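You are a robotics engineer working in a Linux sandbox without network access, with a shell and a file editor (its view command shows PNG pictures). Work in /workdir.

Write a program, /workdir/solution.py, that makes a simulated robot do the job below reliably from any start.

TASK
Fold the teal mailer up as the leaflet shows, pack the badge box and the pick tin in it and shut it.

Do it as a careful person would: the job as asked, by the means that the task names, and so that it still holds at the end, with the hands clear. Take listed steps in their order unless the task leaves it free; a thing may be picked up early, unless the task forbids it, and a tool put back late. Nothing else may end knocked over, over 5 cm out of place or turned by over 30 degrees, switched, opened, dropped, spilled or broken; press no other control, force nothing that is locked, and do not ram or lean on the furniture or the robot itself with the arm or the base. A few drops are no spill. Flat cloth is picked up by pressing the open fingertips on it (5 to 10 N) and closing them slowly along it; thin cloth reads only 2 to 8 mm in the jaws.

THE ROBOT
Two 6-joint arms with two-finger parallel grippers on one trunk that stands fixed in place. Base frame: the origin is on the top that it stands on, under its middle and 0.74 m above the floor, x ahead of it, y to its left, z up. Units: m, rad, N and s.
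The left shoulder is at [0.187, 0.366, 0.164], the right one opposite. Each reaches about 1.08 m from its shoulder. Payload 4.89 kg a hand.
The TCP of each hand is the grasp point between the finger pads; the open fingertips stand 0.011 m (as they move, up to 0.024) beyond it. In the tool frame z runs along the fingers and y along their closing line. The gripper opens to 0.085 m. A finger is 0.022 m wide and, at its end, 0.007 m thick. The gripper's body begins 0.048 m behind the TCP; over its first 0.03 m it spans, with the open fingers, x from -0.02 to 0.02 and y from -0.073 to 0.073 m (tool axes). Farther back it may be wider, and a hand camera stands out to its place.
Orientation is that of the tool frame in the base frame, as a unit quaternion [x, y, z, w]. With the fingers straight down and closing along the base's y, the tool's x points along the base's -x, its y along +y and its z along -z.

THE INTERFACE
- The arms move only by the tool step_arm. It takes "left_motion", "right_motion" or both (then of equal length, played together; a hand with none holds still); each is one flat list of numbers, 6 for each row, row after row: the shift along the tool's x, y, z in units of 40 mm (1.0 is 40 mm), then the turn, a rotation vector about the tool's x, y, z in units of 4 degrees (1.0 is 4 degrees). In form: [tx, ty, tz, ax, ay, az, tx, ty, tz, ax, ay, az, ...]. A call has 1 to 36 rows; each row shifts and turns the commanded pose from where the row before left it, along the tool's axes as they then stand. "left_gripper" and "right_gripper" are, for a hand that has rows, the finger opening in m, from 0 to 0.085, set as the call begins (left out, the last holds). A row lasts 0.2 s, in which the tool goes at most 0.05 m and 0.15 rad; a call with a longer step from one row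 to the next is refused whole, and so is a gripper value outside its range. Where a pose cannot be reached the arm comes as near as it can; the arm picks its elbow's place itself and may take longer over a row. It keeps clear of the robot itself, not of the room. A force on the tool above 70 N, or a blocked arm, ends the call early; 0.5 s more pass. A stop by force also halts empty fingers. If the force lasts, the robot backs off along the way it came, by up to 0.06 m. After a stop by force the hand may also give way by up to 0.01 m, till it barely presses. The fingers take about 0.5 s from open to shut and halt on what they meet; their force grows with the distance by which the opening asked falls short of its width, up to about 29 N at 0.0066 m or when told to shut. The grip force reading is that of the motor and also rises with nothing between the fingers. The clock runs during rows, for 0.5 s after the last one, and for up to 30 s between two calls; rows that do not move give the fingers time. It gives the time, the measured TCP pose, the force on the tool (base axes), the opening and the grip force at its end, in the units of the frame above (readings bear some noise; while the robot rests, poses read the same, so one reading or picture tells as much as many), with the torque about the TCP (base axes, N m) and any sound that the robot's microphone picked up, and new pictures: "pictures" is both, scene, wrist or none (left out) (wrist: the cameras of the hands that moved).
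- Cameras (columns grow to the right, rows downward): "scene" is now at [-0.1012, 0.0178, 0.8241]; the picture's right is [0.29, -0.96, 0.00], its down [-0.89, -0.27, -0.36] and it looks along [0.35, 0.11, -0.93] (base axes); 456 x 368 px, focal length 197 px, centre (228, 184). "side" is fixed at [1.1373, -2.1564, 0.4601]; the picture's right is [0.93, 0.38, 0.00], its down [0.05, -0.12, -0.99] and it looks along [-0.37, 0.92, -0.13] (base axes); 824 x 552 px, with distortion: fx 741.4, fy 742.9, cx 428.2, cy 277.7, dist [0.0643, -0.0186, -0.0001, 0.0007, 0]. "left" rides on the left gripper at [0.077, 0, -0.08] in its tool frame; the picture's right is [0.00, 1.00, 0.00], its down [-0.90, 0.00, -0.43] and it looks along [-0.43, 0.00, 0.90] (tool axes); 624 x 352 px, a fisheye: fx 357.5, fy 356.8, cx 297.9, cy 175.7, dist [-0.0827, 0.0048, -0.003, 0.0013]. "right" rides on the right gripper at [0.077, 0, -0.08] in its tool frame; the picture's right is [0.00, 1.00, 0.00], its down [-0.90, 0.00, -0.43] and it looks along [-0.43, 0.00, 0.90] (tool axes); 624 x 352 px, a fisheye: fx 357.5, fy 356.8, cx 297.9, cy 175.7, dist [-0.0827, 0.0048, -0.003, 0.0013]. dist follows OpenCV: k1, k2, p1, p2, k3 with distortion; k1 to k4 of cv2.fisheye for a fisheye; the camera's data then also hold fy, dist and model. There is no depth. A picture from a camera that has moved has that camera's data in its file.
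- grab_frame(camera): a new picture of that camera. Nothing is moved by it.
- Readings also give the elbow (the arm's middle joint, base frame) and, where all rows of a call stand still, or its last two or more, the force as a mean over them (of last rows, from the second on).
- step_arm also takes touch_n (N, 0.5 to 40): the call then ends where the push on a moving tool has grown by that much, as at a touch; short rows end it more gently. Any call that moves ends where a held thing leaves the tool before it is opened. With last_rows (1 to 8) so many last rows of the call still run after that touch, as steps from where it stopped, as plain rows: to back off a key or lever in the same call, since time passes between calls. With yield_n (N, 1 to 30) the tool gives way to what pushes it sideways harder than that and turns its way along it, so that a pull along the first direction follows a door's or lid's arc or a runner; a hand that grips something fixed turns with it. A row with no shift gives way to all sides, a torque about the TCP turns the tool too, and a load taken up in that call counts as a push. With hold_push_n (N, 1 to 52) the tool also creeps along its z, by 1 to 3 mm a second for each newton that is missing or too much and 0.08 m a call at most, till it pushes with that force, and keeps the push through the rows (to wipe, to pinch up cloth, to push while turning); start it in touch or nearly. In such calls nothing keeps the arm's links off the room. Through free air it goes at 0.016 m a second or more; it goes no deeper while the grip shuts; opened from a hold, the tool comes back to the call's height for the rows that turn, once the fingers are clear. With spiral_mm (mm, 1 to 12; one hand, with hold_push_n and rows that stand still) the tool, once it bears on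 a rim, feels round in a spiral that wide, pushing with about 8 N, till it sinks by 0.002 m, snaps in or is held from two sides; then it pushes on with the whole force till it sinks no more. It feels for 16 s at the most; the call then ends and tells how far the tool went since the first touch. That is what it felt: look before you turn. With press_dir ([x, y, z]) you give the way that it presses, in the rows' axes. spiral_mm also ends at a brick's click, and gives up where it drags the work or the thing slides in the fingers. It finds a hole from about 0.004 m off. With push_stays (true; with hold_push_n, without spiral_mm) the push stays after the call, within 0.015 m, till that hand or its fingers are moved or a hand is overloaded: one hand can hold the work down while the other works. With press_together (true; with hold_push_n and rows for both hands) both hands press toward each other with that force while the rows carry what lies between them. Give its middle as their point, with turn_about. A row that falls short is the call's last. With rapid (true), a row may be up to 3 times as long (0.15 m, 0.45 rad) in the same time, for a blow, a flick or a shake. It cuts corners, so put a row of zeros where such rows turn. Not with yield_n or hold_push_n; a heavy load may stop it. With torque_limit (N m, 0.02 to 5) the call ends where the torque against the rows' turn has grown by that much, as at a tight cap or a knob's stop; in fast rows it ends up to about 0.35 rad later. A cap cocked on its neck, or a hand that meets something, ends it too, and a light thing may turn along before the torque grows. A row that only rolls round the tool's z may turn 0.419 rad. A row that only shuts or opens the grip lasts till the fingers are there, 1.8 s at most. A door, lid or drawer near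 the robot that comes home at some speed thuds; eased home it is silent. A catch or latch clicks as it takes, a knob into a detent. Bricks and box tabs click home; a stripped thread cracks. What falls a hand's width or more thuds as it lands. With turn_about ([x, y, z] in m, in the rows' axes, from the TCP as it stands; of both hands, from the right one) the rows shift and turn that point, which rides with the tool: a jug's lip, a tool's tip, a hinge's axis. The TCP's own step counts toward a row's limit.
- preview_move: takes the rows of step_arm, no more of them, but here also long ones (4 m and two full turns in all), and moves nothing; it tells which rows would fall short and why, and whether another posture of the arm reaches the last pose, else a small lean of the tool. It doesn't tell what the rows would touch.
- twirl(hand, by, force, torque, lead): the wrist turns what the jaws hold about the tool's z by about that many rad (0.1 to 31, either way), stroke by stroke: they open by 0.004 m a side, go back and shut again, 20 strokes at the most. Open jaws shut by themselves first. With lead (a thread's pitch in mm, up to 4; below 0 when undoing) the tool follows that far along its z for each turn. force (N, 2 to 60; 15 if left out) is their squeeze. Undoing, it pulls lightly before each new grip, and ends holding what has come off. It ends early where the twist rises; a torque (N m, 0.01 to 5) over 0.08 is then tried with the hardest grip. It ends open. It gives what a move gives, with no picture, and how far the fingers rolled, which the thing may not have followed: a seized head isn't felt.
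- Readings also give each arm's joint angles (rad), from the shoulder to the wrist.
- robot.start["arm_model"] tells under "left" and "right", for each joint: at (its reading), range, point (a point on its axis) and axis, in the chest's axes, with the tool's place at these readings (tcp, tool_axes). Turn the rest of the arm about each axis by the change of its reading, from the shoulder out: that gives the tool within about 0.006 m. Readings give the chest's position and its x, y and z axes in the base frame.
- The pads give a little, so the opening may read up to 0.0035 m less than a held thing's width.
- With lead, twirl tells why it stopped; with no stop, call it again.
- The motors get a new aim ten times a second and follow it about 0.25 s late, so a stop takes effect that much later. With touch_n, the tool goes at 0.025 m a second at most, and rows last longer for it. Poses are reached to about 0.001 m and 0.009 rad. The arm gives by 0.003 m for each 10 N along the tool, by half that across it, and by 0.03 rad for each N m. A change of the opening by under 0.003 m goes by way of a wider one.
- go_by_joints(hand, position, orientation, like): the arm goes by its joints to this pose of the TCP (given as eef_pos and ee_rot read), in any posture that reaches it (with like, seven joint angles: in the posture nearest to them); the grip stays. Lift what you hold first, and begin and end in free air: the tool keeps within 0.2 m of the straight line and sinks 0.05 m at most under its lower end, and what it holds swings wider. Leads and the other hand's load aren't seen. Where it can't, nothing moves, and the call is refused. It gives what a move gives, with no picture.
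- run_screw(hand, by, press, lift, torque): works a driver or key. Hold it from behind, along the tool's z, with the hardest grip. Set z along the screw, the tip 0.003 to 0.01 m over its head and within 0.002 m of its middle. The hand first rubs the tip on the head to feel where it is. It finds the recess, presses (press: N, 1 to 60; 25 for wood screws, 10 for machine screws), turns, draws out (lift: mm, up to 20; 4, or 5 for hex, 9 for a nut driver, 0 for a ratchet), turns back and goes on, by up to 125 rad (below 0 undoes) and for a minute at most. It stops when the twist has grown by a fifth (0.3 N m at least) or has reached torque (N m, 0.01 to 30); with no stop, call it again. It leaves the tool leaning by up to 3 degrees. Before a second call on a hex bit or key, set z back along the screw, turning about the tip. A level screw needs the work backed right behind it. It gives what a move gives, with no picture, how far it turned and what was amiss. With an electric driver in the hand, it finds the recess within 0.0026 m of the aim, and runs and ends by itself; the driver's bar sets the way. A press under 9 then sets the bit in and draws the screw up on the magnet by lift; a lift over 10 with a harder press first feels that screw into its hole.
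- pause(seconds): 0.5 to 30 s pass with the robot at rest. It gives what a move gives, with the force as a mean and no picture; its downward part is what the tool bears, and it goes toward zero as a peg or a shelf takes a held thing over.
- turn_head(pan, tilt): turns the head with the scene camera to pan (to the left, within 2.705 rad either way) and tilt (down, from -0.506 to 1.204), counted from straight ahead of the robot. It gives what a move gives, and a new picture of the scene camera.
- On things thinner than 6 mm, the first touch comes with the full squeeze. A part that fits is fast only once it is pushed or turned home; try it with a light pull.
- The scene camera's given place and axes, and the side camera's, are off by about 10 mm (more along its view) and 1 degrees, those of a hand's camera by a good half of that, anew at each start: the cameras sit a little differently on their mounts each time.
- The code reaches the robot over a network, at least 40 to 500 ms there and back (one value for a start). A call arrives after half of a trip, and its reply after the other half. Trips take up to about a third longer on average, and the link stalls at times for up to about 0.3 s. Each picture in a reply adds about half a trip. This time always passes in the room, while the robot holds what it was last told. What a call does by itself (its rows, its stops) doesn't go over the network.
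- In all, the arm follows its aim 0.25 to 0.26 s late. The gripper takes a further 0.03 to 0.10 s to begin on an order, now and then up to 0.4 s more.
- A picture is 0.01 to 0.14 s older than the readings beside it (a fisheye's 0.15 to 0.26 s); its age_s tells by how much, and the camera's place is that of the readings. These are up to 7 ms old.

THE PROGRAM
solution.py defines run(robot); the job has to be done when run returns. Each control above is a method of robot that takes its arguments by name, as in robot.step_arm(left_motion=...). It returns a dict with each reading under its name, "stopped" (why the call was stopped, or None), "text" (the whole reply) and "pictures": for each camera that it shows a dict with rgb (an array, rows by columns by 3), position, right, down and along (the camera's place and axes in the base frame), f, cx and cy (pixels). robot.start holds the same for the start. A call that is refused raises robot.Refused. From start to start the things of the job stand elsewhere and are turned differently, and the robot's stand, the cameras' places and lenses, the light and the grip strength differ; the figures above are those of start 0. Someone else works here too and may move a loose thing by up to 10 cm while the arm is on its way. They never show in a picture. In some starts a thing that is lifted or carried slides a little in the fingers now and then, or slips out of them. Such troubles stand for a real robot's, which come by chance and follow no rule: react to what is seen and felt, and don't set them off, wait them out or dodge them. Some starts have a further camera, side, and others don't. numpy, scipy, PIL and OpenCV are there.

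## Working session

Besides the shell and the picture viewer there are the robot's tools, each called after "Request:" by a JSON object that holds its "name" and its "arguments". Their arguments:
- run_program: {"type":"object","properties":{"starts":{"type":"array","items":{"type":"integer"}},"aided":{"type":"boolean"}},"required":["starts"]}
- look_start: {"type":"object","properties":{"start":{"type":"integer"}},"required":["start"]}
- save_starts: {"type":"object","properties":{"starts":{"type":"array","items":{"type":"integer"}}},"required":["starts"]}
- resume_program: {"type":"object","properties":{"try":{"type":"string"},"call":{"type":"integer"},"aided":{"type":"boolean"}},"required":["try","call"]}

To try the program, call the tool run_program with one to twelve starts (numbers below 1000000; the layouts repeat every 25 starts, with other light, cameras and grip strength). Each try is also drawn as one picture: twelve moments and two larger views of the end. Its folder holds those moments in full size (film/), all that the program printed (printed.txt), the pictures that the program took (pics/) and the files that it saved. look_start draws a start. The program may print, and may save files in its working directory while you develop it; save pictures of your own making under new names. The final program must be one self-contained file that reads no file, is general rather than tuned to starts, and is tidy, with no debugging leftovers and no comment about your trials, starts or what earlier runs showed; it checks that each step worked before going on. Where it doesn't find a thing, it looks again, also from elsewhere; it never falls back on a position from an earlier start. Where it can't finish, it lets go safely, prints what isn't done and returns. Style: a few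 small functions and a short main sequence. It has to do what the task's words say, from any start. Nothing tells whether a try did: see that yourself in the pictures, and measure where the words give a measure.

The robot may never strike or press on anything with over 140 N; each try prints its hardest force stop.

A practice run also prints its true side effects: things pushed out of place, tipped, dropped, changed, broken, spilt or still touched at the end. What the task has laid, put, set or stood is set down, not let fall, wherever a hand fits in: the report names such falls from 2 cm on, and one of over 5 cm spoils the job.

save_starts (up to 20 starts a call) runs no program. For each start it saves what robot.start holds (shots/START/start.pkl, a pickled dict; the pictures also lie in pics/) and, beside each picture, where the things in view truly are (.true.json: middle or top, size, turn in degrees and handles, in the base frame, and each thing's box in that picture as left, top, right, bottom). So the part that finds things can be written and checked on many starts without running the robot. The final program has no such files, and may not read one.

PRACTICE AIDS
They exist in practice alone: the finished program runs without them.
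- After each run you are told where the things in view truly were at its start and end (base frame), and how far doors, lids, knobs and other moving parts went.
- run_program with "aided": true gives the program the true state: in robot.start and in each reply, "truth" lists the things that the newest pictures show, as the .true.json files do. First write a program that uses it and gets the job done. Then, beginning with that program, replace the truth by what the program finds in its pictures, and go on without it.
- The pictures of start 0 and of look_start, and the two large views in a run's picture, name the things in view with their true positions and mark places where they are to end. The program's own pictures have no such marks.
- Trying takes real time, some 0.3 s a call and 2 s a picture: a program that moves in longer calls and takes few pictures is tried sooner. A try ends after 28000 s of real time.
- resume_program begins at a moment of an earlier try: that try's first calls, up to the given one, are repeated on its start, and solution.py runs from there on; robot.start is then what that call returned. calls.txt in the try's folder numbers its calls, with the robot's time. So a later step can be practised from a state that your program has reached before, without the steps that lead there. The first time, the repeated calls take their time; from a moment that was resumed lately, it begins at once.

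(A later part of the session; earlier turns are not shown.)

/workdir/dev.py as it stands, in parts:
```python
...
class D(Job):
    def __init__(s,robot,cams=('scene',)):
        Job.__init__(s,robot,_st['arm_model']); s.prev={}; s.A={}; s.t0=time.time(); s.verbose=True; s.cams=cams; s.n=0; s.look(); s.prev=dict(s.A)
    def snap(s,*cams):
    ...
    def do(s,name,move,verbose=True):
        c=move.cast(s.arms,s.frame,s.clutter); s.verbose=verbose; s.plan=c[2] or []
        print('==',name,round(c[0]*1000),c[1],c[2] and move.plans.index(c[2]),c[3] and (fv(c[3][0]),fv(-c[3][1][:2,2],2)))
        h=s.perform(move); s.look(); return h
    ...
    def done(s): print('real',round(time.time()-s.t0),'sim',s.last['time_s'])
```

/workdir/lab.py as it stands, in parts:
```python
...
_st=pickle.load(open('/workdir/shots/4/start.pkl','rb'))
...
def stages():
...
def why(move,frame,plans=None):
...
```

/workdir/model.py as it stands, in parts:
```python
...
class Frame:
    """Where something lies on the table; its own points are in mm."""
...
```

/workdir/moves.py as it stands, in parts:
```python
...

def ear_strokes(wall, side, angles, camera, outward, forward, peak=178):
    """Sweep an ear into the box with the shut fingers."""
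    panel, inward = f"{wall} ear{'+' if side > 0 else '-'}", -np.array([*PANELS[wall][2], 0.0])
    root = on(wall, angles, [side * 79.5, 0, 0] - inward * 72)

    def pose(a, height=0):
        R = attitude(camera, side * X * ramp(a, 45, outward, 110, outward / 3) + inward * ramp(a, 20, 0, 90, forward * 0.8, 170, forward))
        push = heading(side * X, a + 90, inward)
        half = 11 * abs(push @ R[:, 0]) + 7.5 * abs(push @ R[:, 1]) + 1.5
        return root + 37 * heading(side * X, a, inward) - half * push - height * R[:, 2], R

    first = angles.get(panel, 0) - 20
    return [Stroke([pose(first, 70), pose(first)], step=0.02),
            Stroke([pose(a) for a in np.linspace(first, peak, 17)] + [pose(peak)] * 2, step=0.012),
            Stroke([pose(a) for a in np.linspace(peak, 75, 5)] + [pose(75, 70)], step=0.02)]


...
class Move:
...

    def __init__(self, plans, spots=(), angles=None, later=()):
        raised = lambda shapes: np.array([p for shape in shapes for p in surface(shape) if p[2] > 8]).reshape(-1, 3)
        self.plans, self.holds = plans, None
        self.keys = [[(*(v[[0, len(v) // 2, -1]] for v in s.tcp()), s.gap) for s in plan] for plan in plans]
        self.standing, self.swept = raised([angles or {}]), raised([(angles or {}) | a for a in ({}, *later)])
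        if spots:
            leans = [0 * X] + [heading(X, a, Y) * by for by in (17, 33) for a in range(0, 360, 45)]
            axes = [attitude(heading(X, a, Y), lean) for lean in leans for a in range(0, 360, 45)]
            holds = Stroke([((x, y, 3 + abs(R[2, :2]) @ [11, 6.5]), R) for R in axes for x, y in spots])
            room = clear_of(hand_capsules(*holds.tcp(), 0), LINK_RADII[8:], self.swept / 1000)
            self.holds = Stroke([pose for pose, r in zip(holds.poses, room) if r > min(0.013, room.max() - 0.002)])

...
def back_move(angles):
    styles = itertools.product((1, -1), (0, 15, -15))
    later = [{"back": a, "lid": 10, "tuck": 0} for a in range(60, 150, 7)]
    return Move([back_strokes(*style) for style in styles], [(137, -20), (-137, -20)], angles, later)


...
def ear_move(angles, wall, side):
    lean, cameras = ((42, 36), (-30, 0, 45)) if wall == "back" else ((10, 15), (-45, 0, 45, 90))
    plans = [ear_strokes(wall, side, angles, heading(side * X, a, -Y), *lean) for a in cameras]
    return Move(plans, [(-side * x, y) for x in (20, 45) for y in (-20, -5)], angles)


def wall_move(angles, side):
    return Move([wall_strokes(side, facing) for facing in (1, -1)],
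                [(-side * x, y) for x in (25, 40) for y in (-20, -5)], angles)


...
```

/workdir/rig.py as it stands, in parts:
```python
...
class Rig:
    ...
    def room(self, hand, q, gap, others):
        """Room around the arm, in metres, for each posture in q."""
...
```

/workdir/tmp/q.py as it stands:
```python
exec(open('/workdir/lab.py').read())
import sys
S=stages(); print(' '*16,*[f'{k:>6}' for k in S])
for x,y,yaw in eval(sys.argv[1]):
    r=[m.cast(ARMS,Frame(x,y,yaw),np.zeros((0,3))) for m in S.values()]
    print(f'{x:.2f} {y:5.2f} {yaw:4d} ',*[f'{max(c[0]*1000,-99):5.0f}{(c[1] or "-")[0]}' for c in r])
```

Request:
{"name": "run_program", "arguments": {"starts": [4], "aided": true}}

```text
start 4: the program ran to its end; ended at 310 s after 135 calls; force stops 0; side effects: none; picture: runs/038_start4/film.png
truly, at the start (base frame, m): teal mailer middle [0.301, 0.001, 0.002], turned 112.0 degrees; badge box middle [0.221, -0.269, 0.009], turned -117.0 degrees; teal mailer inside top [0.297, 0.0, 0.003], turned 112.0 degrees; pick tin middle [0.378, 0.355, 0.008], turned -39.0 degrees; teal mailer left inner wall middle [0.369, -0.163, 0.002], turned to 0.0 degrees (shut 90.0, open 0.0); teal mailer left front ear middle [0.415, -0.063, 0.002], turned to -0.0 degrees (shut 90.0, open 0.0); teal mailer left wall top middle [0.357, -0.133, 0.002], turned to 0.0 degrees (shut 90.0, open 0.0); teal mailer left outer wall middle [0.344, -0.103, 0.002], turned to -0.0 degrees (shut 90.0, open 0.0); teal mailer left back ear middle [0.266, -0.124, 0.002], turned to 0.0 degrees (shut 90.0, open 0.0); teal mailer front wall middle [0.377, 0.033, 0.002], turned to 0.0 degrees (shut 90.0, open 0.0)
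truly, at the end (base frame, m): teal mailer middle [0.306, 0.009, 0.002], turned 112.0 degrees; badge box middle [0.221, -0.269, 0.009], turned -117.0 degrees; teal mailer inside top [0.303, 0.007, 0.003], turned 112.0 degrees; pick tin middle [0.378, 0.355, 0.008], turned -39.0 degrees; teal mailer right front ear middle [0.314, 0.102, 0.036], turned to 81.0 degrees (shut 90.0, open 0.0); teal mailer right back ear middle [0.235, 0.068, 0.037], turned to 85.8 degrees (shut 90.0, open 0.0); teal mailer front wall middle [0.365, 0.032, 0.029], turned to 68.7 degrees (shut 90.0, open 0.0); teal mailer right outer wall middle [0.264, 0.113, 0.002], turned to 0.1 degrees (shut 90.0, open 0.0); teal mailer back wall middle [0.246, -0.016, 0.028], turned to 63.8 degrees (shut 90.0, open 0.0); teal mailer left wall top middle [0.361, -0.126, 0.002], turned to -0.3 degrees (shut 90.0, open 0.0); teal mailer left front ear middle [0.376, -0.053, 0.036], turned to 80.7 degrees (shut 90.0, open 0.0); teal mailer left inner wall middle [0.373, -0.156, 0.002], turned to 0.9 degrees (shut 90.0, open 0.0); teal mailer left outer wall middle [0.349, -0.096, 0.002], turned to 0.1 degrees (shut 90.0, open 0.0); teal mailer left back ear middle [0.296, -0.083, 0.037], turned to 87.7 degrees (shut 90.0, open 0.0); teal mailer right wall top middle [0.252, 0.144, 0.002], turned to 1.1 degrees (shut 90.0, open 0.0); teal mailer left lid wing middle [0.252, -0.114, 0.102], turned to 0.6 degrees (shut 90.0, open 0.0)
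truly, parts that move: teal mailer left inner wall turns from 90 (shut) to 0 (open) degrees: 0 at the start, 0 to 1.1 on the way, 0.9 at the end; teal mailer left front ear turns from 90 (shut) to 0 (open) degrees: -0 at the start, -5.8 to 169.4 on the way, 80.7 at the end; teal mailer left wall top turns from 90 (shut) to 0 (open) degrees: 0 at the start, -0.6 to 0 on the way, -0.3 at the end; teal mailer left outer wall turns from 90 (shut) to 0 (open) degrees: -0 at the start, -0.2 to 0.2 on the way, 0.1 at the end; teal mailer left back ear turns from 90 (shut) to 0 (open) degrees: 0 at the start, -4.2 to 166.7 on the way, 87.7 at the end; teal mailer front wall turns from 90 (shut) to 0 (open) degrees: 0 at the start, 0 to 138.9 on the way, 68.7 at the end; teal mailer right outer wall turns from 90 (shut) to 0 (open) degrees: -0 at the start, -0.2 to 0.3 on the way, 0.1 at the end; teal mailer right wall top turns from 90 (shut) to 0 (open) degrees: 0 at the start, 0 to 1.9 on the way, 1.1 at the end
M (0.301 0.001) 112.3  t=0
== move 30 left 2 None
M (0.301 0.049) 72.0  t=15
== tuck 30 left 0 ('(0 125 7)', '(-0.21 -0.21)')
M (0.302 0.048) 72.0 tuck=46 t=54
== back 30 left 0 ('(-137 -20 10)', '(-0.39 -0.39)')
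H r (-137 -19 7) g0 F(-4 9 42)  
0 l (0 232 8) g56 F(0 -0 1)  
1 l (1 221 4) g39 F(-0 2 0) tuck=58 
2 l (1 213 5) g20 F(-0 1 1) tuck=78 
3 l (1 213 5) g3 F(-0 -1 1) tuck=89 
4 l (1 -86 89) g3 F(2 -1 3) B=137 eB-=-4 lid=17 tuck=-22 
5 l (1 -86 89) g3 F(2 -2 1)  
6 l (1 42 166) g3 F(3 1 5) B=88 eB-=-1 lid=8 tuck=11 
7 l (-0 42 164) g40 F(-0 1 0) B=85 tuck=6 
8 l (3 53 236) g40 F(-0 -1 -1) B=81 lid=6 
M (0.304 0.047) 72.0 B=80 lid=6 tuck=6 t=114
== front 30 right 1 ('(120 20 9)', '(0.54 -0.00)')
H l (120 20 8) g0 F(-4 9 41)  
0 r (66 -128 4) g0 F(1 -1 -1)  
1 r (66 -125 2) g0 F(0 -1 0)  
2 r (67 -122 2) g0 F(0 -0 0)  
3 r (66 -122 3) g0 F(-2 -17 0)  
4 r (67 -102 46) g0 F(-2 -9 5) F=48 
5 r (66 -130 35) g0 F(0 -1 0) F=19 
6 r (66 -130 5) g0 F(1 -1 -0)  
7 r (66 -83 38) g0 F(-1 -3 1) F=66 
8 r (67 -30 38) g0 F(-1 -3 0) F=131 
9 r (67 -26 34) g0 F(-1 -3 3) F=138 eF+=-5 eF-=-5 
10 r (67 -26 34) g0 F(0 -3 4)  (0 2)-1/0
11 r (65 -102 91) g0 F(0 1 0) F=82 eF+=-1 eF-=-1 (0 2)-1/0
M (0.302 0.048) 70.7 B=80 F=82 lid=6 tuck=6 t=212
== ear front 1 4 left 0 ('(-45 -5 3)', '(-0.00 -0.00)')
M (0.301 0.049) 72.0 B=76 F=71 eF+=90 lid=5 tuck=6 t=234
== ear back 1 25 left 0 ('(-45 -5 3)', '(-0.00 -0.00)')
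M (0.301 0.049) 72.0 B=68 eB+=86 F=66 eF+=81 lid=5 tuck=6 t=252
== move 30 left 0 None
M (0.306 0.008) 112.2 B=70 eB+=86 F=82 eF+=81 lid=5 tuck=5 t=273
== ear front -1 7 right 0 ('(20 -5 6)', '(0.29 -0.00)')
H l (20 -5 5) g0 F(7 4 42)  
0 r (-111 -82 22) g0 F(0 -0 1)  
1 r (-45 -40 20) g0 F(0 2 1) F=72 eF-=169 
2 r (-113 -11 89) g0 F(-0 0 -0) eF-=89 
M (0.306 0.009) 112.2 B=70 eB+=86 F=72 eF+=81 eF-=89 lid=5 tuck=5 t=292
== ear back -1 30 right 0 ('(45 -5 3)', '(-0.00 -0.00)')
H l (45 -4 2) g0 F(10 4 40)  
0 r (-113 84 20) g0 F(-0 0 -1)  
1 r (-45 47 19) g0 F(-0 -3 0) B=64 eB-=167 eF-=111 
2 r (-137 3 76) g0 F(-1 0 0) eB-=88 F=69 eF-=81 
M (0.306 0.009) 112.2 B=64 eB+=86 eB-=88 F=69 eF+=81 eF-=81 lid=5 tuck=5 t=310
== w+ -1000 None None None
STUCK the arms have no room
real 443 sim 309.6
```

```bash
cd /workdir; cat > tmp/w.py <<'E'
exec(open('/workdir/lab.py').read())
S=stages()
for f in(Frame(.306,.009,112),Frame(.3,0,90)):
    print(f.yaw); why(S['w1'],f)
why(S['ef1'],Frame(.3,.05,71))
print(len(S['ef1'].holds.poses),len(S['w1'].holds.poses))
E
python3 tmp/w.py;  python3 tmp/q.py '[(0.30,0.0,y) for y in (0,30,60,75,90,105,120,150,180,240,270,300)]'
```

```text
112
left 0 nan 0 lim [146.  55.  -6. 124.  85.  96.] roll [-79.  38.] post 170 own -39
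left 1 nan 0 lim [146.  55.  -6. 124.  85.  43.] roll [ 13. 132.] post 170 own -39
right 0 nan 0 lim [103.  67.  69. 143.  62.  32.] roll [ 18. 143.] post 36 own 283
right 1 nan 0 lim [103.  67.  69. 143.  62. 122.] roll [-53.  52.] post 36 own 283
90
left 0 nan 0 lim [142.  82.  11. 137.  82.  74.] roll [-101.   22.] post 180 own 67
left 1 nan 0 lim [142.  82.  11. 137.  82.  68.] roll [-10. 107.] post 180 own 67
right 0 nan 0 lim [111.  62.  61. 139.  70.  20.] roll [ 32. 155.] post 68 own 279
right 1 nan 0 lim [111.  62.  61. 139.  70. 111.] roll [-36.  64.] post 68 own 279
left 0 nan 0 lim [138.  83.  18. 109.  80. 126.] roll [-49. -32.] post 174 own 110
left 1 nan 0 lim [138.  83.  18. 109.  80.  81.] roll [-94. -77.] post 176 own 111
left 2 nan 0 lim [138.  83.  18. 109.  80.  36.] roll [-139. -122.] post 174 own 110
left 3 nan 0 lim [138.  83.  18. 109.  80.  -5.] roll [-180.  178.] post 175 own 112
right 0 nan 0 lim [114.  76.  56. 138.  65.  55.] roll [111. 120.] post 110 own 263
right 1 nan 0 lim [114.  76.  56. 138.  65.  10.] roll [156. 165.] post 110 own 263
right 2 nan 0 lim [114.  76.  56. 138.  65.  16.] roll [-159. -150.] post 110 own 263
right 3 nan 0 lim [114.  76.  56. 138.  65.  61.] roll [-114. -105.] post 112 own 263
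47 25
                   tuck   back     f+     f-    ef1    eb1   ef-1   eb-1     w1    w-1
0.30  0.00    0     30l    26l    30r    11r     8r    30l     8l   -99-   -10r   -99-
0.30  0.00   30      0l    17r    30r    30l     3l    30l     8r   -99-   -10l   -99-
0.30  0.00   60     29l    21l    30r    25l     3l    30l     8r   -99-   -10l   -99-
0.30  0.00   75    -99-    29l    30r    20l     8l    21l     8r   -99-   -10l   -99-
0.30  0.00   90    -99-   -99-    23r    23l     8l   -99-     8r   -99-   -10l   -99-
0.30  0.00  105    -99-    29r    20r    30l     8l   -99-     8r    20r   -99-   -99-
0.30  0.00  120     29r    21r    25r    30l     8l   -99-     3r    26r   -99-   -99-
0.30  0.00  150     -6l    17l    30r    30l     8l   -99-     3r    26r   -99-   -99-
0.30  0.00  180     30r    26r    11l    30l     8l   -99-     5r    26r   -99-   -99-
0.30  0.00  240     30l    17l    26l    30l     8r   -99-     8l    26l   -99-   -99-
0.30  0.00  270     30l     2r    30l    30r     8r   -99-     8l   -99-   -99-   -99-
0.30  0.00  300     30l    17r    30r    26r     8r    30r     8l   -99-   -99-   -99-
```

```bash
cd /workdir; python3 - <<'E'
s=open('moves.py').read()
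s=s.replace("if r > min(0.013, room.max() - 0.002)])","if r > min(margin, room.max() - 0.002)])")
s=s.replace("angles=None, later=()):","angles=None, later=(), margin=0.004):")
s=s.replace("(-137, -20)], angles, later)","(-137, -20)], angles, later, 0.013)")
s=s.replace("for x in (20, 45) for y in (-20, -5)], angles)","for x in (25, 50) for y in (-15, 5)], angles)")
s=s.replace("for x in (25, 40) for y in (-20, -5)], angles)","for x in (25, 45) for y in (-15, 5)], angles)")
s=s.replace("peak=178","peak=165").replace("else ((10, 15),","else ((10, 8),")
open('moves.py','w').write(s)
E
python3 tmp/q.py '[(0.306,0.009,112)]+[(0.30,0.0,y) for y in (0,30,60,75,90,105,120,150,180,240,270,300)]'; tail -3 runs/038_start4/calls.txt
```

```text
                   tuck   back     f+     f-    ef1    eb1   ef-1   eb-1     w1    w-1
0.31  0.01  112     14r    29r    22r    30l    26l   -99-    17r    30r   -99-    27r
0.30  0.00    0     30l    26l    30r    14l    26r    30l    17l   -99-    26r   -99-
0.30  0.00   30      0l    17r    30r    30l    12l    30l    26r   -99-    30l   -99-
0.30  0.00   60     29l    21l    30r    25l    14l    30l    26r   -99-    30l   -99-
0.30  0.00   75    -99-    29l    30r    20l    21l    21l    26r   -99-    30l   -99-
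0.30  0.00   90    -99-   -99-    23r    23l    26l   -99-    26r   -99-    30l    27r
0.30  0.00  105    -99-    29r    20r    30l    26l   -99-    21r    20r   -99-    27r
0.30  0.00  120     29r    21r    25r    30l    26l   -99-    14r    30r   -99-    27r
0.30  0.00  150     -6l    17l    30r    30l    26l   -99-    12r    30r   -99-    27r
0.30  0.00  180     30r    26r    14r    30l    25l   -99-    15r    30r   -99-    18l
0.30  0.00  240     30l    17l    27l    30l    26r   -99-    26l    30l   -99-   -99-
0.30  0.00  270     30l     2r    30l    30r    26r   -99-    26l   -99-   -99-   -99-
0.30  0.00  300     30l    17r    30r    28r    26r    30r    26l   -99-   -99-   -99-
133 308.5 s step_arm
134 309.6 s step_arm
135 309.7 s grab_frame
```

```bash
cd /workdir; python3 - <<'E'
s=open('dev.py').read()
s=s.replace("def __init__(s,robot,cams=('scene',)):","def __init__(s,robot,A=None,cams=('scene',)):").replace("s.A={}; s.t0","s.A=dict(A or {}); s.t0")
s=s.replace("Job.__init__(s,robot,_st['arm_model']);","Job.__init__(s,robot,_st['arm_model']); s.gap={h:g*(g>0.005) for h,g in s.gap.items()}; s.plan=[];")
s+='''EARS={'front':72,'back':68,'lid':5,'tuck':6}|{w+' ear'+m:82 for w in('front','back') for m in'+-'}
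'''
open('dev.py','w').write(s)
E
cat > solution.py <<'E'
exec(open('/workdir/dev.py').read())
def run(robot):
  x=D(robot,EARS)
  try:
    x.do('w-',wall_move(x.angles,-1))
  except Stuck as e: print('STUCK',e)
  x.done()
E
```

```text
(no output)
```

Request:
{"name": "resume_program", "arguments": {"try": "038_start4", "call": 135, "aided": true}}

```text
start 4: the program ran to its end; ended at 295 s after 1 calls; force stops 0; side effects: none; picture: runs/039_start4/film.png
truly, at the start (base frame, m): teal mailer middle [0.301, 0.001, 0.002], turned 112.0 degrees; badge box middle [0.221, -0.269, 0.009], turned -117.0 degrees; teal mailer inside top [0.297, 0.0, 0.003], turned 112.0 degrees; pick tin middle [0.378, 0.355, 0.008], turned -39.0 degrees; teal mailer left inner wall middle [0.369, -0.163, 0.002], turned to 0.0 degrees (shut 90.0, open 0.0); teal mailer left front ear middle [0.415, -0.063, 0.002], turned to -0.0 degrees (shut 90.0, open 0.0); teal mailer left wall top middle [0.357, -0.133, 0.002], turned to 0.0 degrees (shut 90.0, open 0.0); teal mailer left outer wall middle [0.344, -0.103, 0.002], turned to -0.0 degrees (shut 90.0, open 0.0); teal mailer left back ear middle [0.266, -0.124, 0.002], turned to 0.0 degrees (shut 90.0, open 0.0); teal mailer front wall middle [0.377, 0.033, 0.002], turned to 0.0 degrees (shut 90.0, open 0.0)
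truly, at the end (base frame, m): teal mailer middle [0.299, 0.045, 0.002], turned 65.0 degrees; badge box middle [0.221, -0.269, 0.009], turned -117.0 degrees; teal mailer inside top [0.295, 0.046, 0.003], turned 65.0 degrees; pick tin middle [0.378, 0.355, 0.008], turned -39.0 degrees; teal mailer back wall middle [0.228, 0.078, 0.017], turned to 30.7 degrees (shut 90.0, open 0.0); teal mailer front wall middle [0.373, 0.01, 0.002], turned to 0.1 degrees (shut 90.0, open 0.0); teal mailer right outer wall middle [0.346, 0.147, 0.002], turned to 0.3 degrees (shut 90.0, open 0.0); teal mailer right back ear middle [0.272, 0.171, 0.015], turned to -1.5 degrees (shut 90.0, open 0.0); teal mailer left outer wall middle [0.251, -0.058, 0.002], turned to 0.5 degrees (shut 90.0, open 0.0); teal mailer left back ear middle [0.185, -0.016, 0.016], turned to -0.8 degrees (shut 90.0, open 0.0); teal mailer lid middle [0.167, 0.106, 0.061], turned to 3.8 degrees (shut 90.0, open 0.0); teal mailer right front ear middle [0.415, 0.104, 0.002], turned to 0.0 degrees (shut 90.0, open 0.0); teal mailer right wall top middle [0.36, 0.177, 0.002], turned to 0.8 degrees (shut 90.0, open 0.0); teal mailer left front ear middle [0.328, -0.083, 0.002], turned to 0.6 degrees (shut 90.0, open 0.0); teal mailer left wall top middle [0.237, -0.087, 0.002], turned to -0.3 degrees (shut 90.0, open 0.0); teal mailer right lid wing middle [0.206, 0.191, 0.061], turned to 0.3 degrees (shut 90.0, open 0.0)
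truly, parts that move: teal mailer left inner wall turns from 90 (shut) to 0 (open) degrees: 0 at the start, 0 to 1 on the way, 0.9 at the end; teal mailer left front ear turns from 90 (shut) to 0 (open) degrees: -0 at the start, -0 to 0.7 on the way, 0.6 at the end; teal mailer left wall top turns from 90 (shut) to 0 (open) degrees: 0 at the start, -0.5 to 0 on the way, -0.3 at the end; teal mailer left outer wall turns from 90 (shut) to 0 (open) degrees: -0 at the start, -0.2 to 0.6 on the way, 0.5 at the end; teal mailer left back ear turns from 90 (shut) to 0 (open) degrees: 0 at the start, -5.1 to 0.4 on the way, -0.8 at the end; teal mailer front wall turns from 90 (shut) to 0 (open) degrees: 0 at the start, -0.1 to 1.2 on the way, 0.1 at the end; teal mailer right outer wall turns from 90 (shut) to 0 (open) degrees: -0 at the start, -0.2 to 0.4 on the way, 0.3 at the end; teal mailer right wall top turns from 90 (shut) to 0 (open) degrees: 0 at the start, 0 to 1.8 on the way, 0.8 at the end
M (0.299 0.045) 65.1 B=31 lid=4 tuck=6 t=294
== w- -1000 None None None
STUCK the arms have no room
real 1 sim 294.3
```

```bash
cd /workdir; ls; wc -l kin.py rig.py model.py moves.py job.py dev.py lab.py mock.py; cat kin.py rig.py
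```

```text
dev.py
job.py
kin.py
lab.py
lib0.py
mock.py
model.py
moves.py
pics
rect.py
rig.py
runs
sheet.py
shots
solution.py
start0
tmp
tops.py
   52 kin.py
  218 rig.py
   78 model.py
  274 moves.py
   51 job.py
   56 dev.py
   22 lab.py
   16 mock.py
  767 total
import numpy as np
from scipy.spatial.transform import Rotation
UP = np.array([0.0, 0.0, 1.0])
def unit(v):
    v = np.asarray(v, float)
    return v / np.linalg.norm(v, axis=-1, keepdims=True)
def dot(a, b):
    return (a * b).sum(-1)
class Arm:
    def __init__(self, model, chest):
        p = np.array(model["point"]) + chest
        axis = np.array(model["axis"])
        self.base = p[0]
        self.flip = np.array([1.0, axis[0][2], 1.0])
        across = unit(axis[1]) * self.flip[1]
        flat = lambda v: np.linalg.norm(v - across * (v @ across))
        self.upper, self.fore = flat(p[3] - p[1]), flat(p[4] - p[3])
        self.offset = (p[5] - p[0]) @ across
        self.link = (p[6] - p[5]) @ unit(axis[5]) * -self.flip[1]
        self.tool = (model["tcp"] + chest - p[5]) @ np.array(model["tool_axes"])[2]
        self.range = np.array(model["range"])[[0, 1, 3, 4, 5, 6]]
    def joints(self, p, R):
        x, z = R[..., 0] * self.flip, R[..., 2] * self.flip
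        w = (p - self.base) * self.flip - self.tool * z
        with np.errstate(invalid="ignore"):
            pan = np.arctan2(w[..., 1], w[..., 0]) - np.arcsin(self.offset / np.hypot(w[..., 0], w[..., 1]))
            f = np.stack([np.cos(pan), np.sin(pan), 0 * pan], -1)
            n = np.cross(UP, f)
            u = unit(np.cross(z, n))
            a, b = dot(w - self.link * u, f), (w - self.link * u)[..., 2]
            elbow = np.arccos((a * a + b * b - self.upper ** 2 - self.fore ** 2) / (2 * self.upper * self.fore))
        lift = np.arctan2(a, b) - np.arctan2(self.fore * np.sin(elbow), self.upper + self.fore * np.cos(elbow))
        pitch = np.arctan2(-u[..., 2], dot(u, f))
        roll = np.arctan2(-dot(x, np.cross(z, u)), -dot(x, u))
        return np.stack([pan, lift, elbow, lift + elbow - pitch, np.arccos(dot(z, n)), roll], -1)
    def chain(self, q):
        c = lambda a: np.cos(a)[..., None]
        s = lambda a: np.sin(a)[..., None]
        pan, lift, elbow, wrist, swing, roll = np.moveaxis(q, -1, 0)
        f = np.stack([np.cos(pan), np.sin(pan), 0 * pan], -1)
        n = np.cross(UP, f)
        pitch = lift + elbow - wrist
        u = f * c(pitch) - UP * s(pitch)
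        z = -(f * s(pitch) + UP * c(pitch)) * s(swing) + n * c(swing)
        x = -u * c(roll) - np.cross(z, u) * s(roll)
        e = self.upper * (f * s(lift) + UP * c(lift))
        w1 = e + self.fore * (f * s(lift + elbow) + UP * c(lift + elbow))
        w2 = w1 + self.offset * n
        w3 = w2 + self.link * u
        pts = np.stack([0 * n, self.offset * n, e + self.offset * n, e, w1, w2, w3, w3 + self.tool * z], -2)
        x, z = x * self.flip, z * self.flip
        return self.base + pts * self.flip, np.stack([x, np.cross(z, x), z], -1)
HANDS = ("left", "right")
LINK_RADII = np.array([70, 65, 58, 63, 48, 51, 51, 45, 40, 20, 12, 12, 25]) / 1000
POST = np.array([[[0, 0, 0], [0, 0, 0.22]], [[0, 0, 0.22], [-0.1, 0, 0.8]],
                 [[0, 0, 0.08], [0.05, 0, 0.08]], [[-0.1, 0, 0.78], [-0.1, 0, 0.84]]], float)
POST_RADII = np.array([0.045, 0.032, 0.032, 0.11])
JOINT_PACE = np.array([3.0, 3.0, 2.5, 1.5, 1.2, 1.0])
JOINT_SPREAD = np.array([0.4, 0.25, 0.3, 0.4, 0.2, 0.6])
ASIDE = [(0.42, 0.42, 0.36), (0.4, 0.58, 0.27)]


class Stuck(Exception):
    """A step cannot be carried out as planned."""


def reach(gap):
    """How far the fingertips stand beyond the TCP at an opening."""
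    return np.sqrt(0.0575 ** 2 - (gap / 2 - 0.0055) ** 2) - 0.033


def hand_capsules(p, R, gap):
    """End points of the capsules that enclose the gripper's body, knuckles, fingers and camera."""
    wide, tip = 0.043 + 0.14 * gap, gap / 2 + 0.002
    ends = [[(0, 0, -0.16), (0, 0, -0.09)], [(0, -wide, -0.068), (0, wide, -0.068)],
            [(0, -tip, 0.005), (0, -wide, -0.06)], [(0, tip, 0.005), (0, wide, -0.06)],
            [(0.03, 0, -0.12), (0.08, 0, -0.095)]]
    return p[..., None, None, :] + np.einsum("...ij,cej->...cei", R, ends)


def capsules(arm, q, gap):
    """End points of the capsules that enclose an arm, from its column to its hand camera."""
    P, R = arm.chain(q)
    hand = hand_capsules(P[..., 7, :], R, gap)
    line = np.concatenate([P[..., :1, :] * [1, 1, 0], P[..., :7, :], hand[..., 0, :1, :]], -2)
    return np.concatenate([np.stack([line[..., :-1, :], line[..., 1:, :]], -2), hand], -3)


def clear_of(links, radii, points):
    """Least distance between a set of capsules and a cloud of points."""
    if not len(points):
        return np.ones(links.shape[:-3])
    a, d = links[..., 0, :], links[..., 1, :] - links[..., 0, :]
    along, dd = d @ points.T - dot(d, a)[..., None], dot(d, d)[..., None]
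    t = np.clip(along / dd, 0, 1)
    square = dot(points, points) - 2 * a @ points.T + dot(a, a)[..., None] - 2 * t * along + t * t * dd
    return (np.sqrt(np.abs(square.min(-1))) - radii).min(-1)


def apart(a, radii_a, b, radii_b):
    """Least distance between two sets of capsules."""
    p, q = a[..., :, None, 0, :], b[..., None, :, 0, :]
    d, e, r = a[..., :, None, 1, :] - p, b[..., None, :, 1, :] - q, p - q
    dd, ee, de, dr, er = dot(d, d), dot(e, e) + 1e-12, dot(d, e), dot(d, r), dot(e, r)
    s = np.clip((de * er - ee * dr) / (dd * ee - de * de + 1e-12), 0, 1)
    t = np.clip((de * s + er) / ee, 0, 1)
    s = np.clip((de * t - dr) / dd, 0, 1)
    between = np.linalg.norm(r + s[..., None] * d - t[..., None] * e, axis=-1)
    return (between - radii_a[:, None] - radii_b).min((-2, -1))


def freedom(arm, q, links):
    """Room left to the joint limits, the head post and the arm's own lower links, in metres."""
    limits = np.minimum(q - arm.range[:, 0], arm.range[:, 1] - q).min(-1) * 0.2
    bent = (np.sin(q[..., 4]) - 0.3) * 0.2
    post = apart(links[..., 2:, :, :], LINK_RADII[2:], POST, POST_RADII)
    own = apart(links[..., 6:, :, :], LINK_RADII[6:], links[..., :3, :, :], LINK_RADII[:3])
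    return np.nan_to_num(np.min([limits, bent, post, own], 0), nan=-1.0)


class Rig:
    """Both arms: keeps the commanded poses, plans free moves and sends rows."""

    def __init__(self, robot, model):
        self.robot, self.last = robot, robot.start
        chest = np.array(robot.start["chest position"])
        self.arms = {h: Arm(model[h], chest) for h in HANDS}
        self.gap = {h: min(max(robot.start[h + "_finger_gap"], 0.0), 0.085) for h in HANDS}
        self.aim = {h: self.pose(h) for h in HANDS}
        self.things = np.zeros((0, 3))
        self.random = np.random.default_rng(0)

    def pose(self, hand):
        return np.array(self.last[hand + "_eef_pos"]), Rotation.from_quat(self.last[hand + "_ee_rot"]).as_matrix()

    def force(self, hand):
        return np.array(self.last[hand + "_force"])

    def rows(self, hand, way, step, turn):
        p, R = self.aim[hand]
        rows = []
        for q, Q in way:
            twist = Rotation.from_matrix(R.T @ Q).as_rotvec()
            n = max(1, int(np.ceil(max(np.linalg.norm(q - p) / step, np.linalg.norm(twist) / turn))))
            shift, spin = (q - p) / n, Rotation.from_rotvec(twist / n).as_matrix()
            for _ in range(n):
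                row = np.r_[R.T @ shift / 0.04, twist / n / np.radians(4)]
                p, R = p + shift, R @ spin
                rows.append((row, (p, R)))
        return rows

    def follow(self, hand, way, gap=None, step=0.045, turn=0.14, **options):
        """Lead the TCP through poses. Returns why it was stopped, or None."""
        if gap is not None:
            self.gap[hand] = float(gap)
        rows = self.rows(hand, way, step, turn)
        for i in range(0, len(rows), 36):
            part = rows[i:i + 36]
            motion = {hand + "_motion": [float(v) for row, _ in part for v in row], hand + "_gripper": self.gap[hand]}
            self.last = self.robot.step_arm(**motion, **options)
            self.aim[hand] = part[-1][1]
            missed = np.linalg.norm(self.pose(hand)[0] - self.aim[hand][0]) > 0.02
            if "hold_push_n" in options:
                self.aim[hand], missed = self.pose(hand), False
            if self.last["stopped"] or missed:
                self.aim[hand] = self.pose(hand)
                return self.last["stopped"] or "fell short"
        return None

    def wait(self, hand, rows=2, gap=None, **options):
        return self.follow(hand, [self.aim[hand]] * rows, gap, **options)

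    def settle(self, hand, within=0.0008):
        """In free air, take out the difference between the commanded and the measured pose."""
        goal = self.aim[hand]
        for _ in range(2):
            p, R = self.pose(hand)
            if np.linalg.norm(p - goal[0]) < within and np.abs(R - goal[1]).max() < 0.012:
                return
            self.aim[hand] = p, R
            self.follow(hand, [goal])

    def room(self, hand, q, gap, others):
        """Room around the arm, in metres, for each posture in q."""
        arm = self.arms[hand]
        links = capsules(arm, q, gap)
        room = np.minimum(freedom(arm, q, links), apart(links[:, 2:], LINK_RADII[2:], others, LINK_RADII))
        room = np.minimum(room, (links[:, 4:, :, 2].min(-1) - LINK_RADII[4:]).min(-1))
        room = np.minimum(room, clear_of(links[:, 4:], LINK_RADII[4:] + 0.005, self.things))
        return np.nan_to_num(room, nan=-1.0)

    def route(self, hand, poses, gap, others):
        """Postures of a clear way between two poses, found by growing a tree of ways from each; or None."""
        arm = self.arms[hand]
        ends = np.array([arm.joints(*pose) for pose in poses])
        tight = self.room(hand, ends, gap, others)
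        if not np.isfinite(ends).all() or tight[1] < -0.012:
            return None
        length = lambda a, b: np.linalg.norm((b - a) * JOINT_PACE, axis=-1)
        line = lambda a, b: np.linspace(a, b, int(length(a, b) / 0.07) + 2)[1:]

        def clear(a, b):
            q = line(a, b)
            need = np.minimum(0.02, (tight + 0.02 * length(q[:, None], ends)).min(1) - 0.003)
            return all((self.room(hand, q[i::6], gap, others) >= need[i::6]).all() for i in range(min(6, len(q))))

        trees, lifts = [[[q]] for q in ends], (0, 0.05, 0.11, 0.2)
        for i in range(500):
            side, (p, R) = i % 2, poses[i % 2]
            if i < 2 * len(lifts):
                way, q = trees[side][0], arm.joints(p + UP * lifts[i // 2], R)
            else:
                way = trees[side][self.random.integers(len(trees[side]))]
                pull = (ends[1 - side] - way[-1]) * self.random.uniform(0, 0.5)
                q = way[-1] + self.random.uniform(0.1, 1) * (pull + self.random.normal(0, 1, 6) * JOINT_SPREAD)
            if not np.isfinite(q).all() or not clear(way[-1], q):
                continue
            trees[side].append(way + [q])
            rest = min(trees[1 - side], key=lambda other: length(other[-1], q))
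            if clear(q, rest[-1]):
                corners, out = (way + [q] + rest[::-1])[::1 - 2 * side], []
                while len(corners) > 1:
                    skip = next((k for k in range(len(corners) - 1, 1, -1) if clear(corners[0], corners[k])), 1)
                    out.append(line(corners[0], corners[skip]))
                    corners = corners[skip:]
                return np.vstack(out)
        return None

    def sequence(self, stops, at, seen):
        """Moves of one arm at a time that bring both to their last stop, by way of the others if need be."""
        if all(at[hand] == len(stops[hand]) - 1 for hand in HANDS):
            return []
        for back, (hand, other) in itertools.product((1, 2, 3), (HANDS, HANDS[::-1])):
            then = at | {hand: len(stops[hand]) - back}
            if then[hand] <= at[hand] or then in seen:
                continue
            (start, gap), (goal, new_gap) = stops[hand][at[hand]], stops[hand][then[hand]]
            pose, other_gap = stops[other][at[other]]
            others = capsules(self.arms[other], self.arms[other].joints(*pose), other_gap)
            q = self.route(hand, (start, goal), max(gap, new_gap), others)
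            if q is not None:
                seen.append(then)
                rest = self.sequence(stops, then, seen)
                if rest is not None:
                    return [(hand, q, goal, new_gap)] + rest
        return None

    def travel(self, hand, postures, goal, gap):
        P, R = self.arms[hand].chain(postures)
        way, (p, Q) = [], self.aim[hand]
        for i in range(len(P) - 1):
            if np.linalg.norm(P[i + 1, -1] - p) > 0.045 or np.trace(Q.T @ R[i + 1]) < 1 + 2 * np.cos(0.14):
                p, Q = P[i, -1], R[i]
                way.append((p, Q))
        return self.follow(hand, way + [goal], gap)

    def arrange(self, goals):
        """Bring the hands through free air to their goals, each a pose and an opening; one with none goes aside."""
        for _ in range(3):
            stops = {}
            for hand, side in zip(HANDS, (1, -1)):
                now, goal = (self.aim[hand], self.gap[hand]), goals.get(hand)
                aside = [((np.multiply(p, [1, side, 1]), np.diag([-1.0, 1, -1])), now[1]) for p in ASIDE]
                stops[hand] = [now] + aside + [goal] * bool(goal)
                if np.allclose(np.vstack(now[0]), np.vstack(stops[hand][-1][0])) and now[1] == stops[hand][-1][1]:
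                    stops[hand] = [now]
            moves = self.sequence(stops, dict.fromkeys(HANDS, 0), [])
            if moves is not None and not any(self.travel(*move) for move in moves):
                return
        raise Stuck("there is no clear way for the arms")
```

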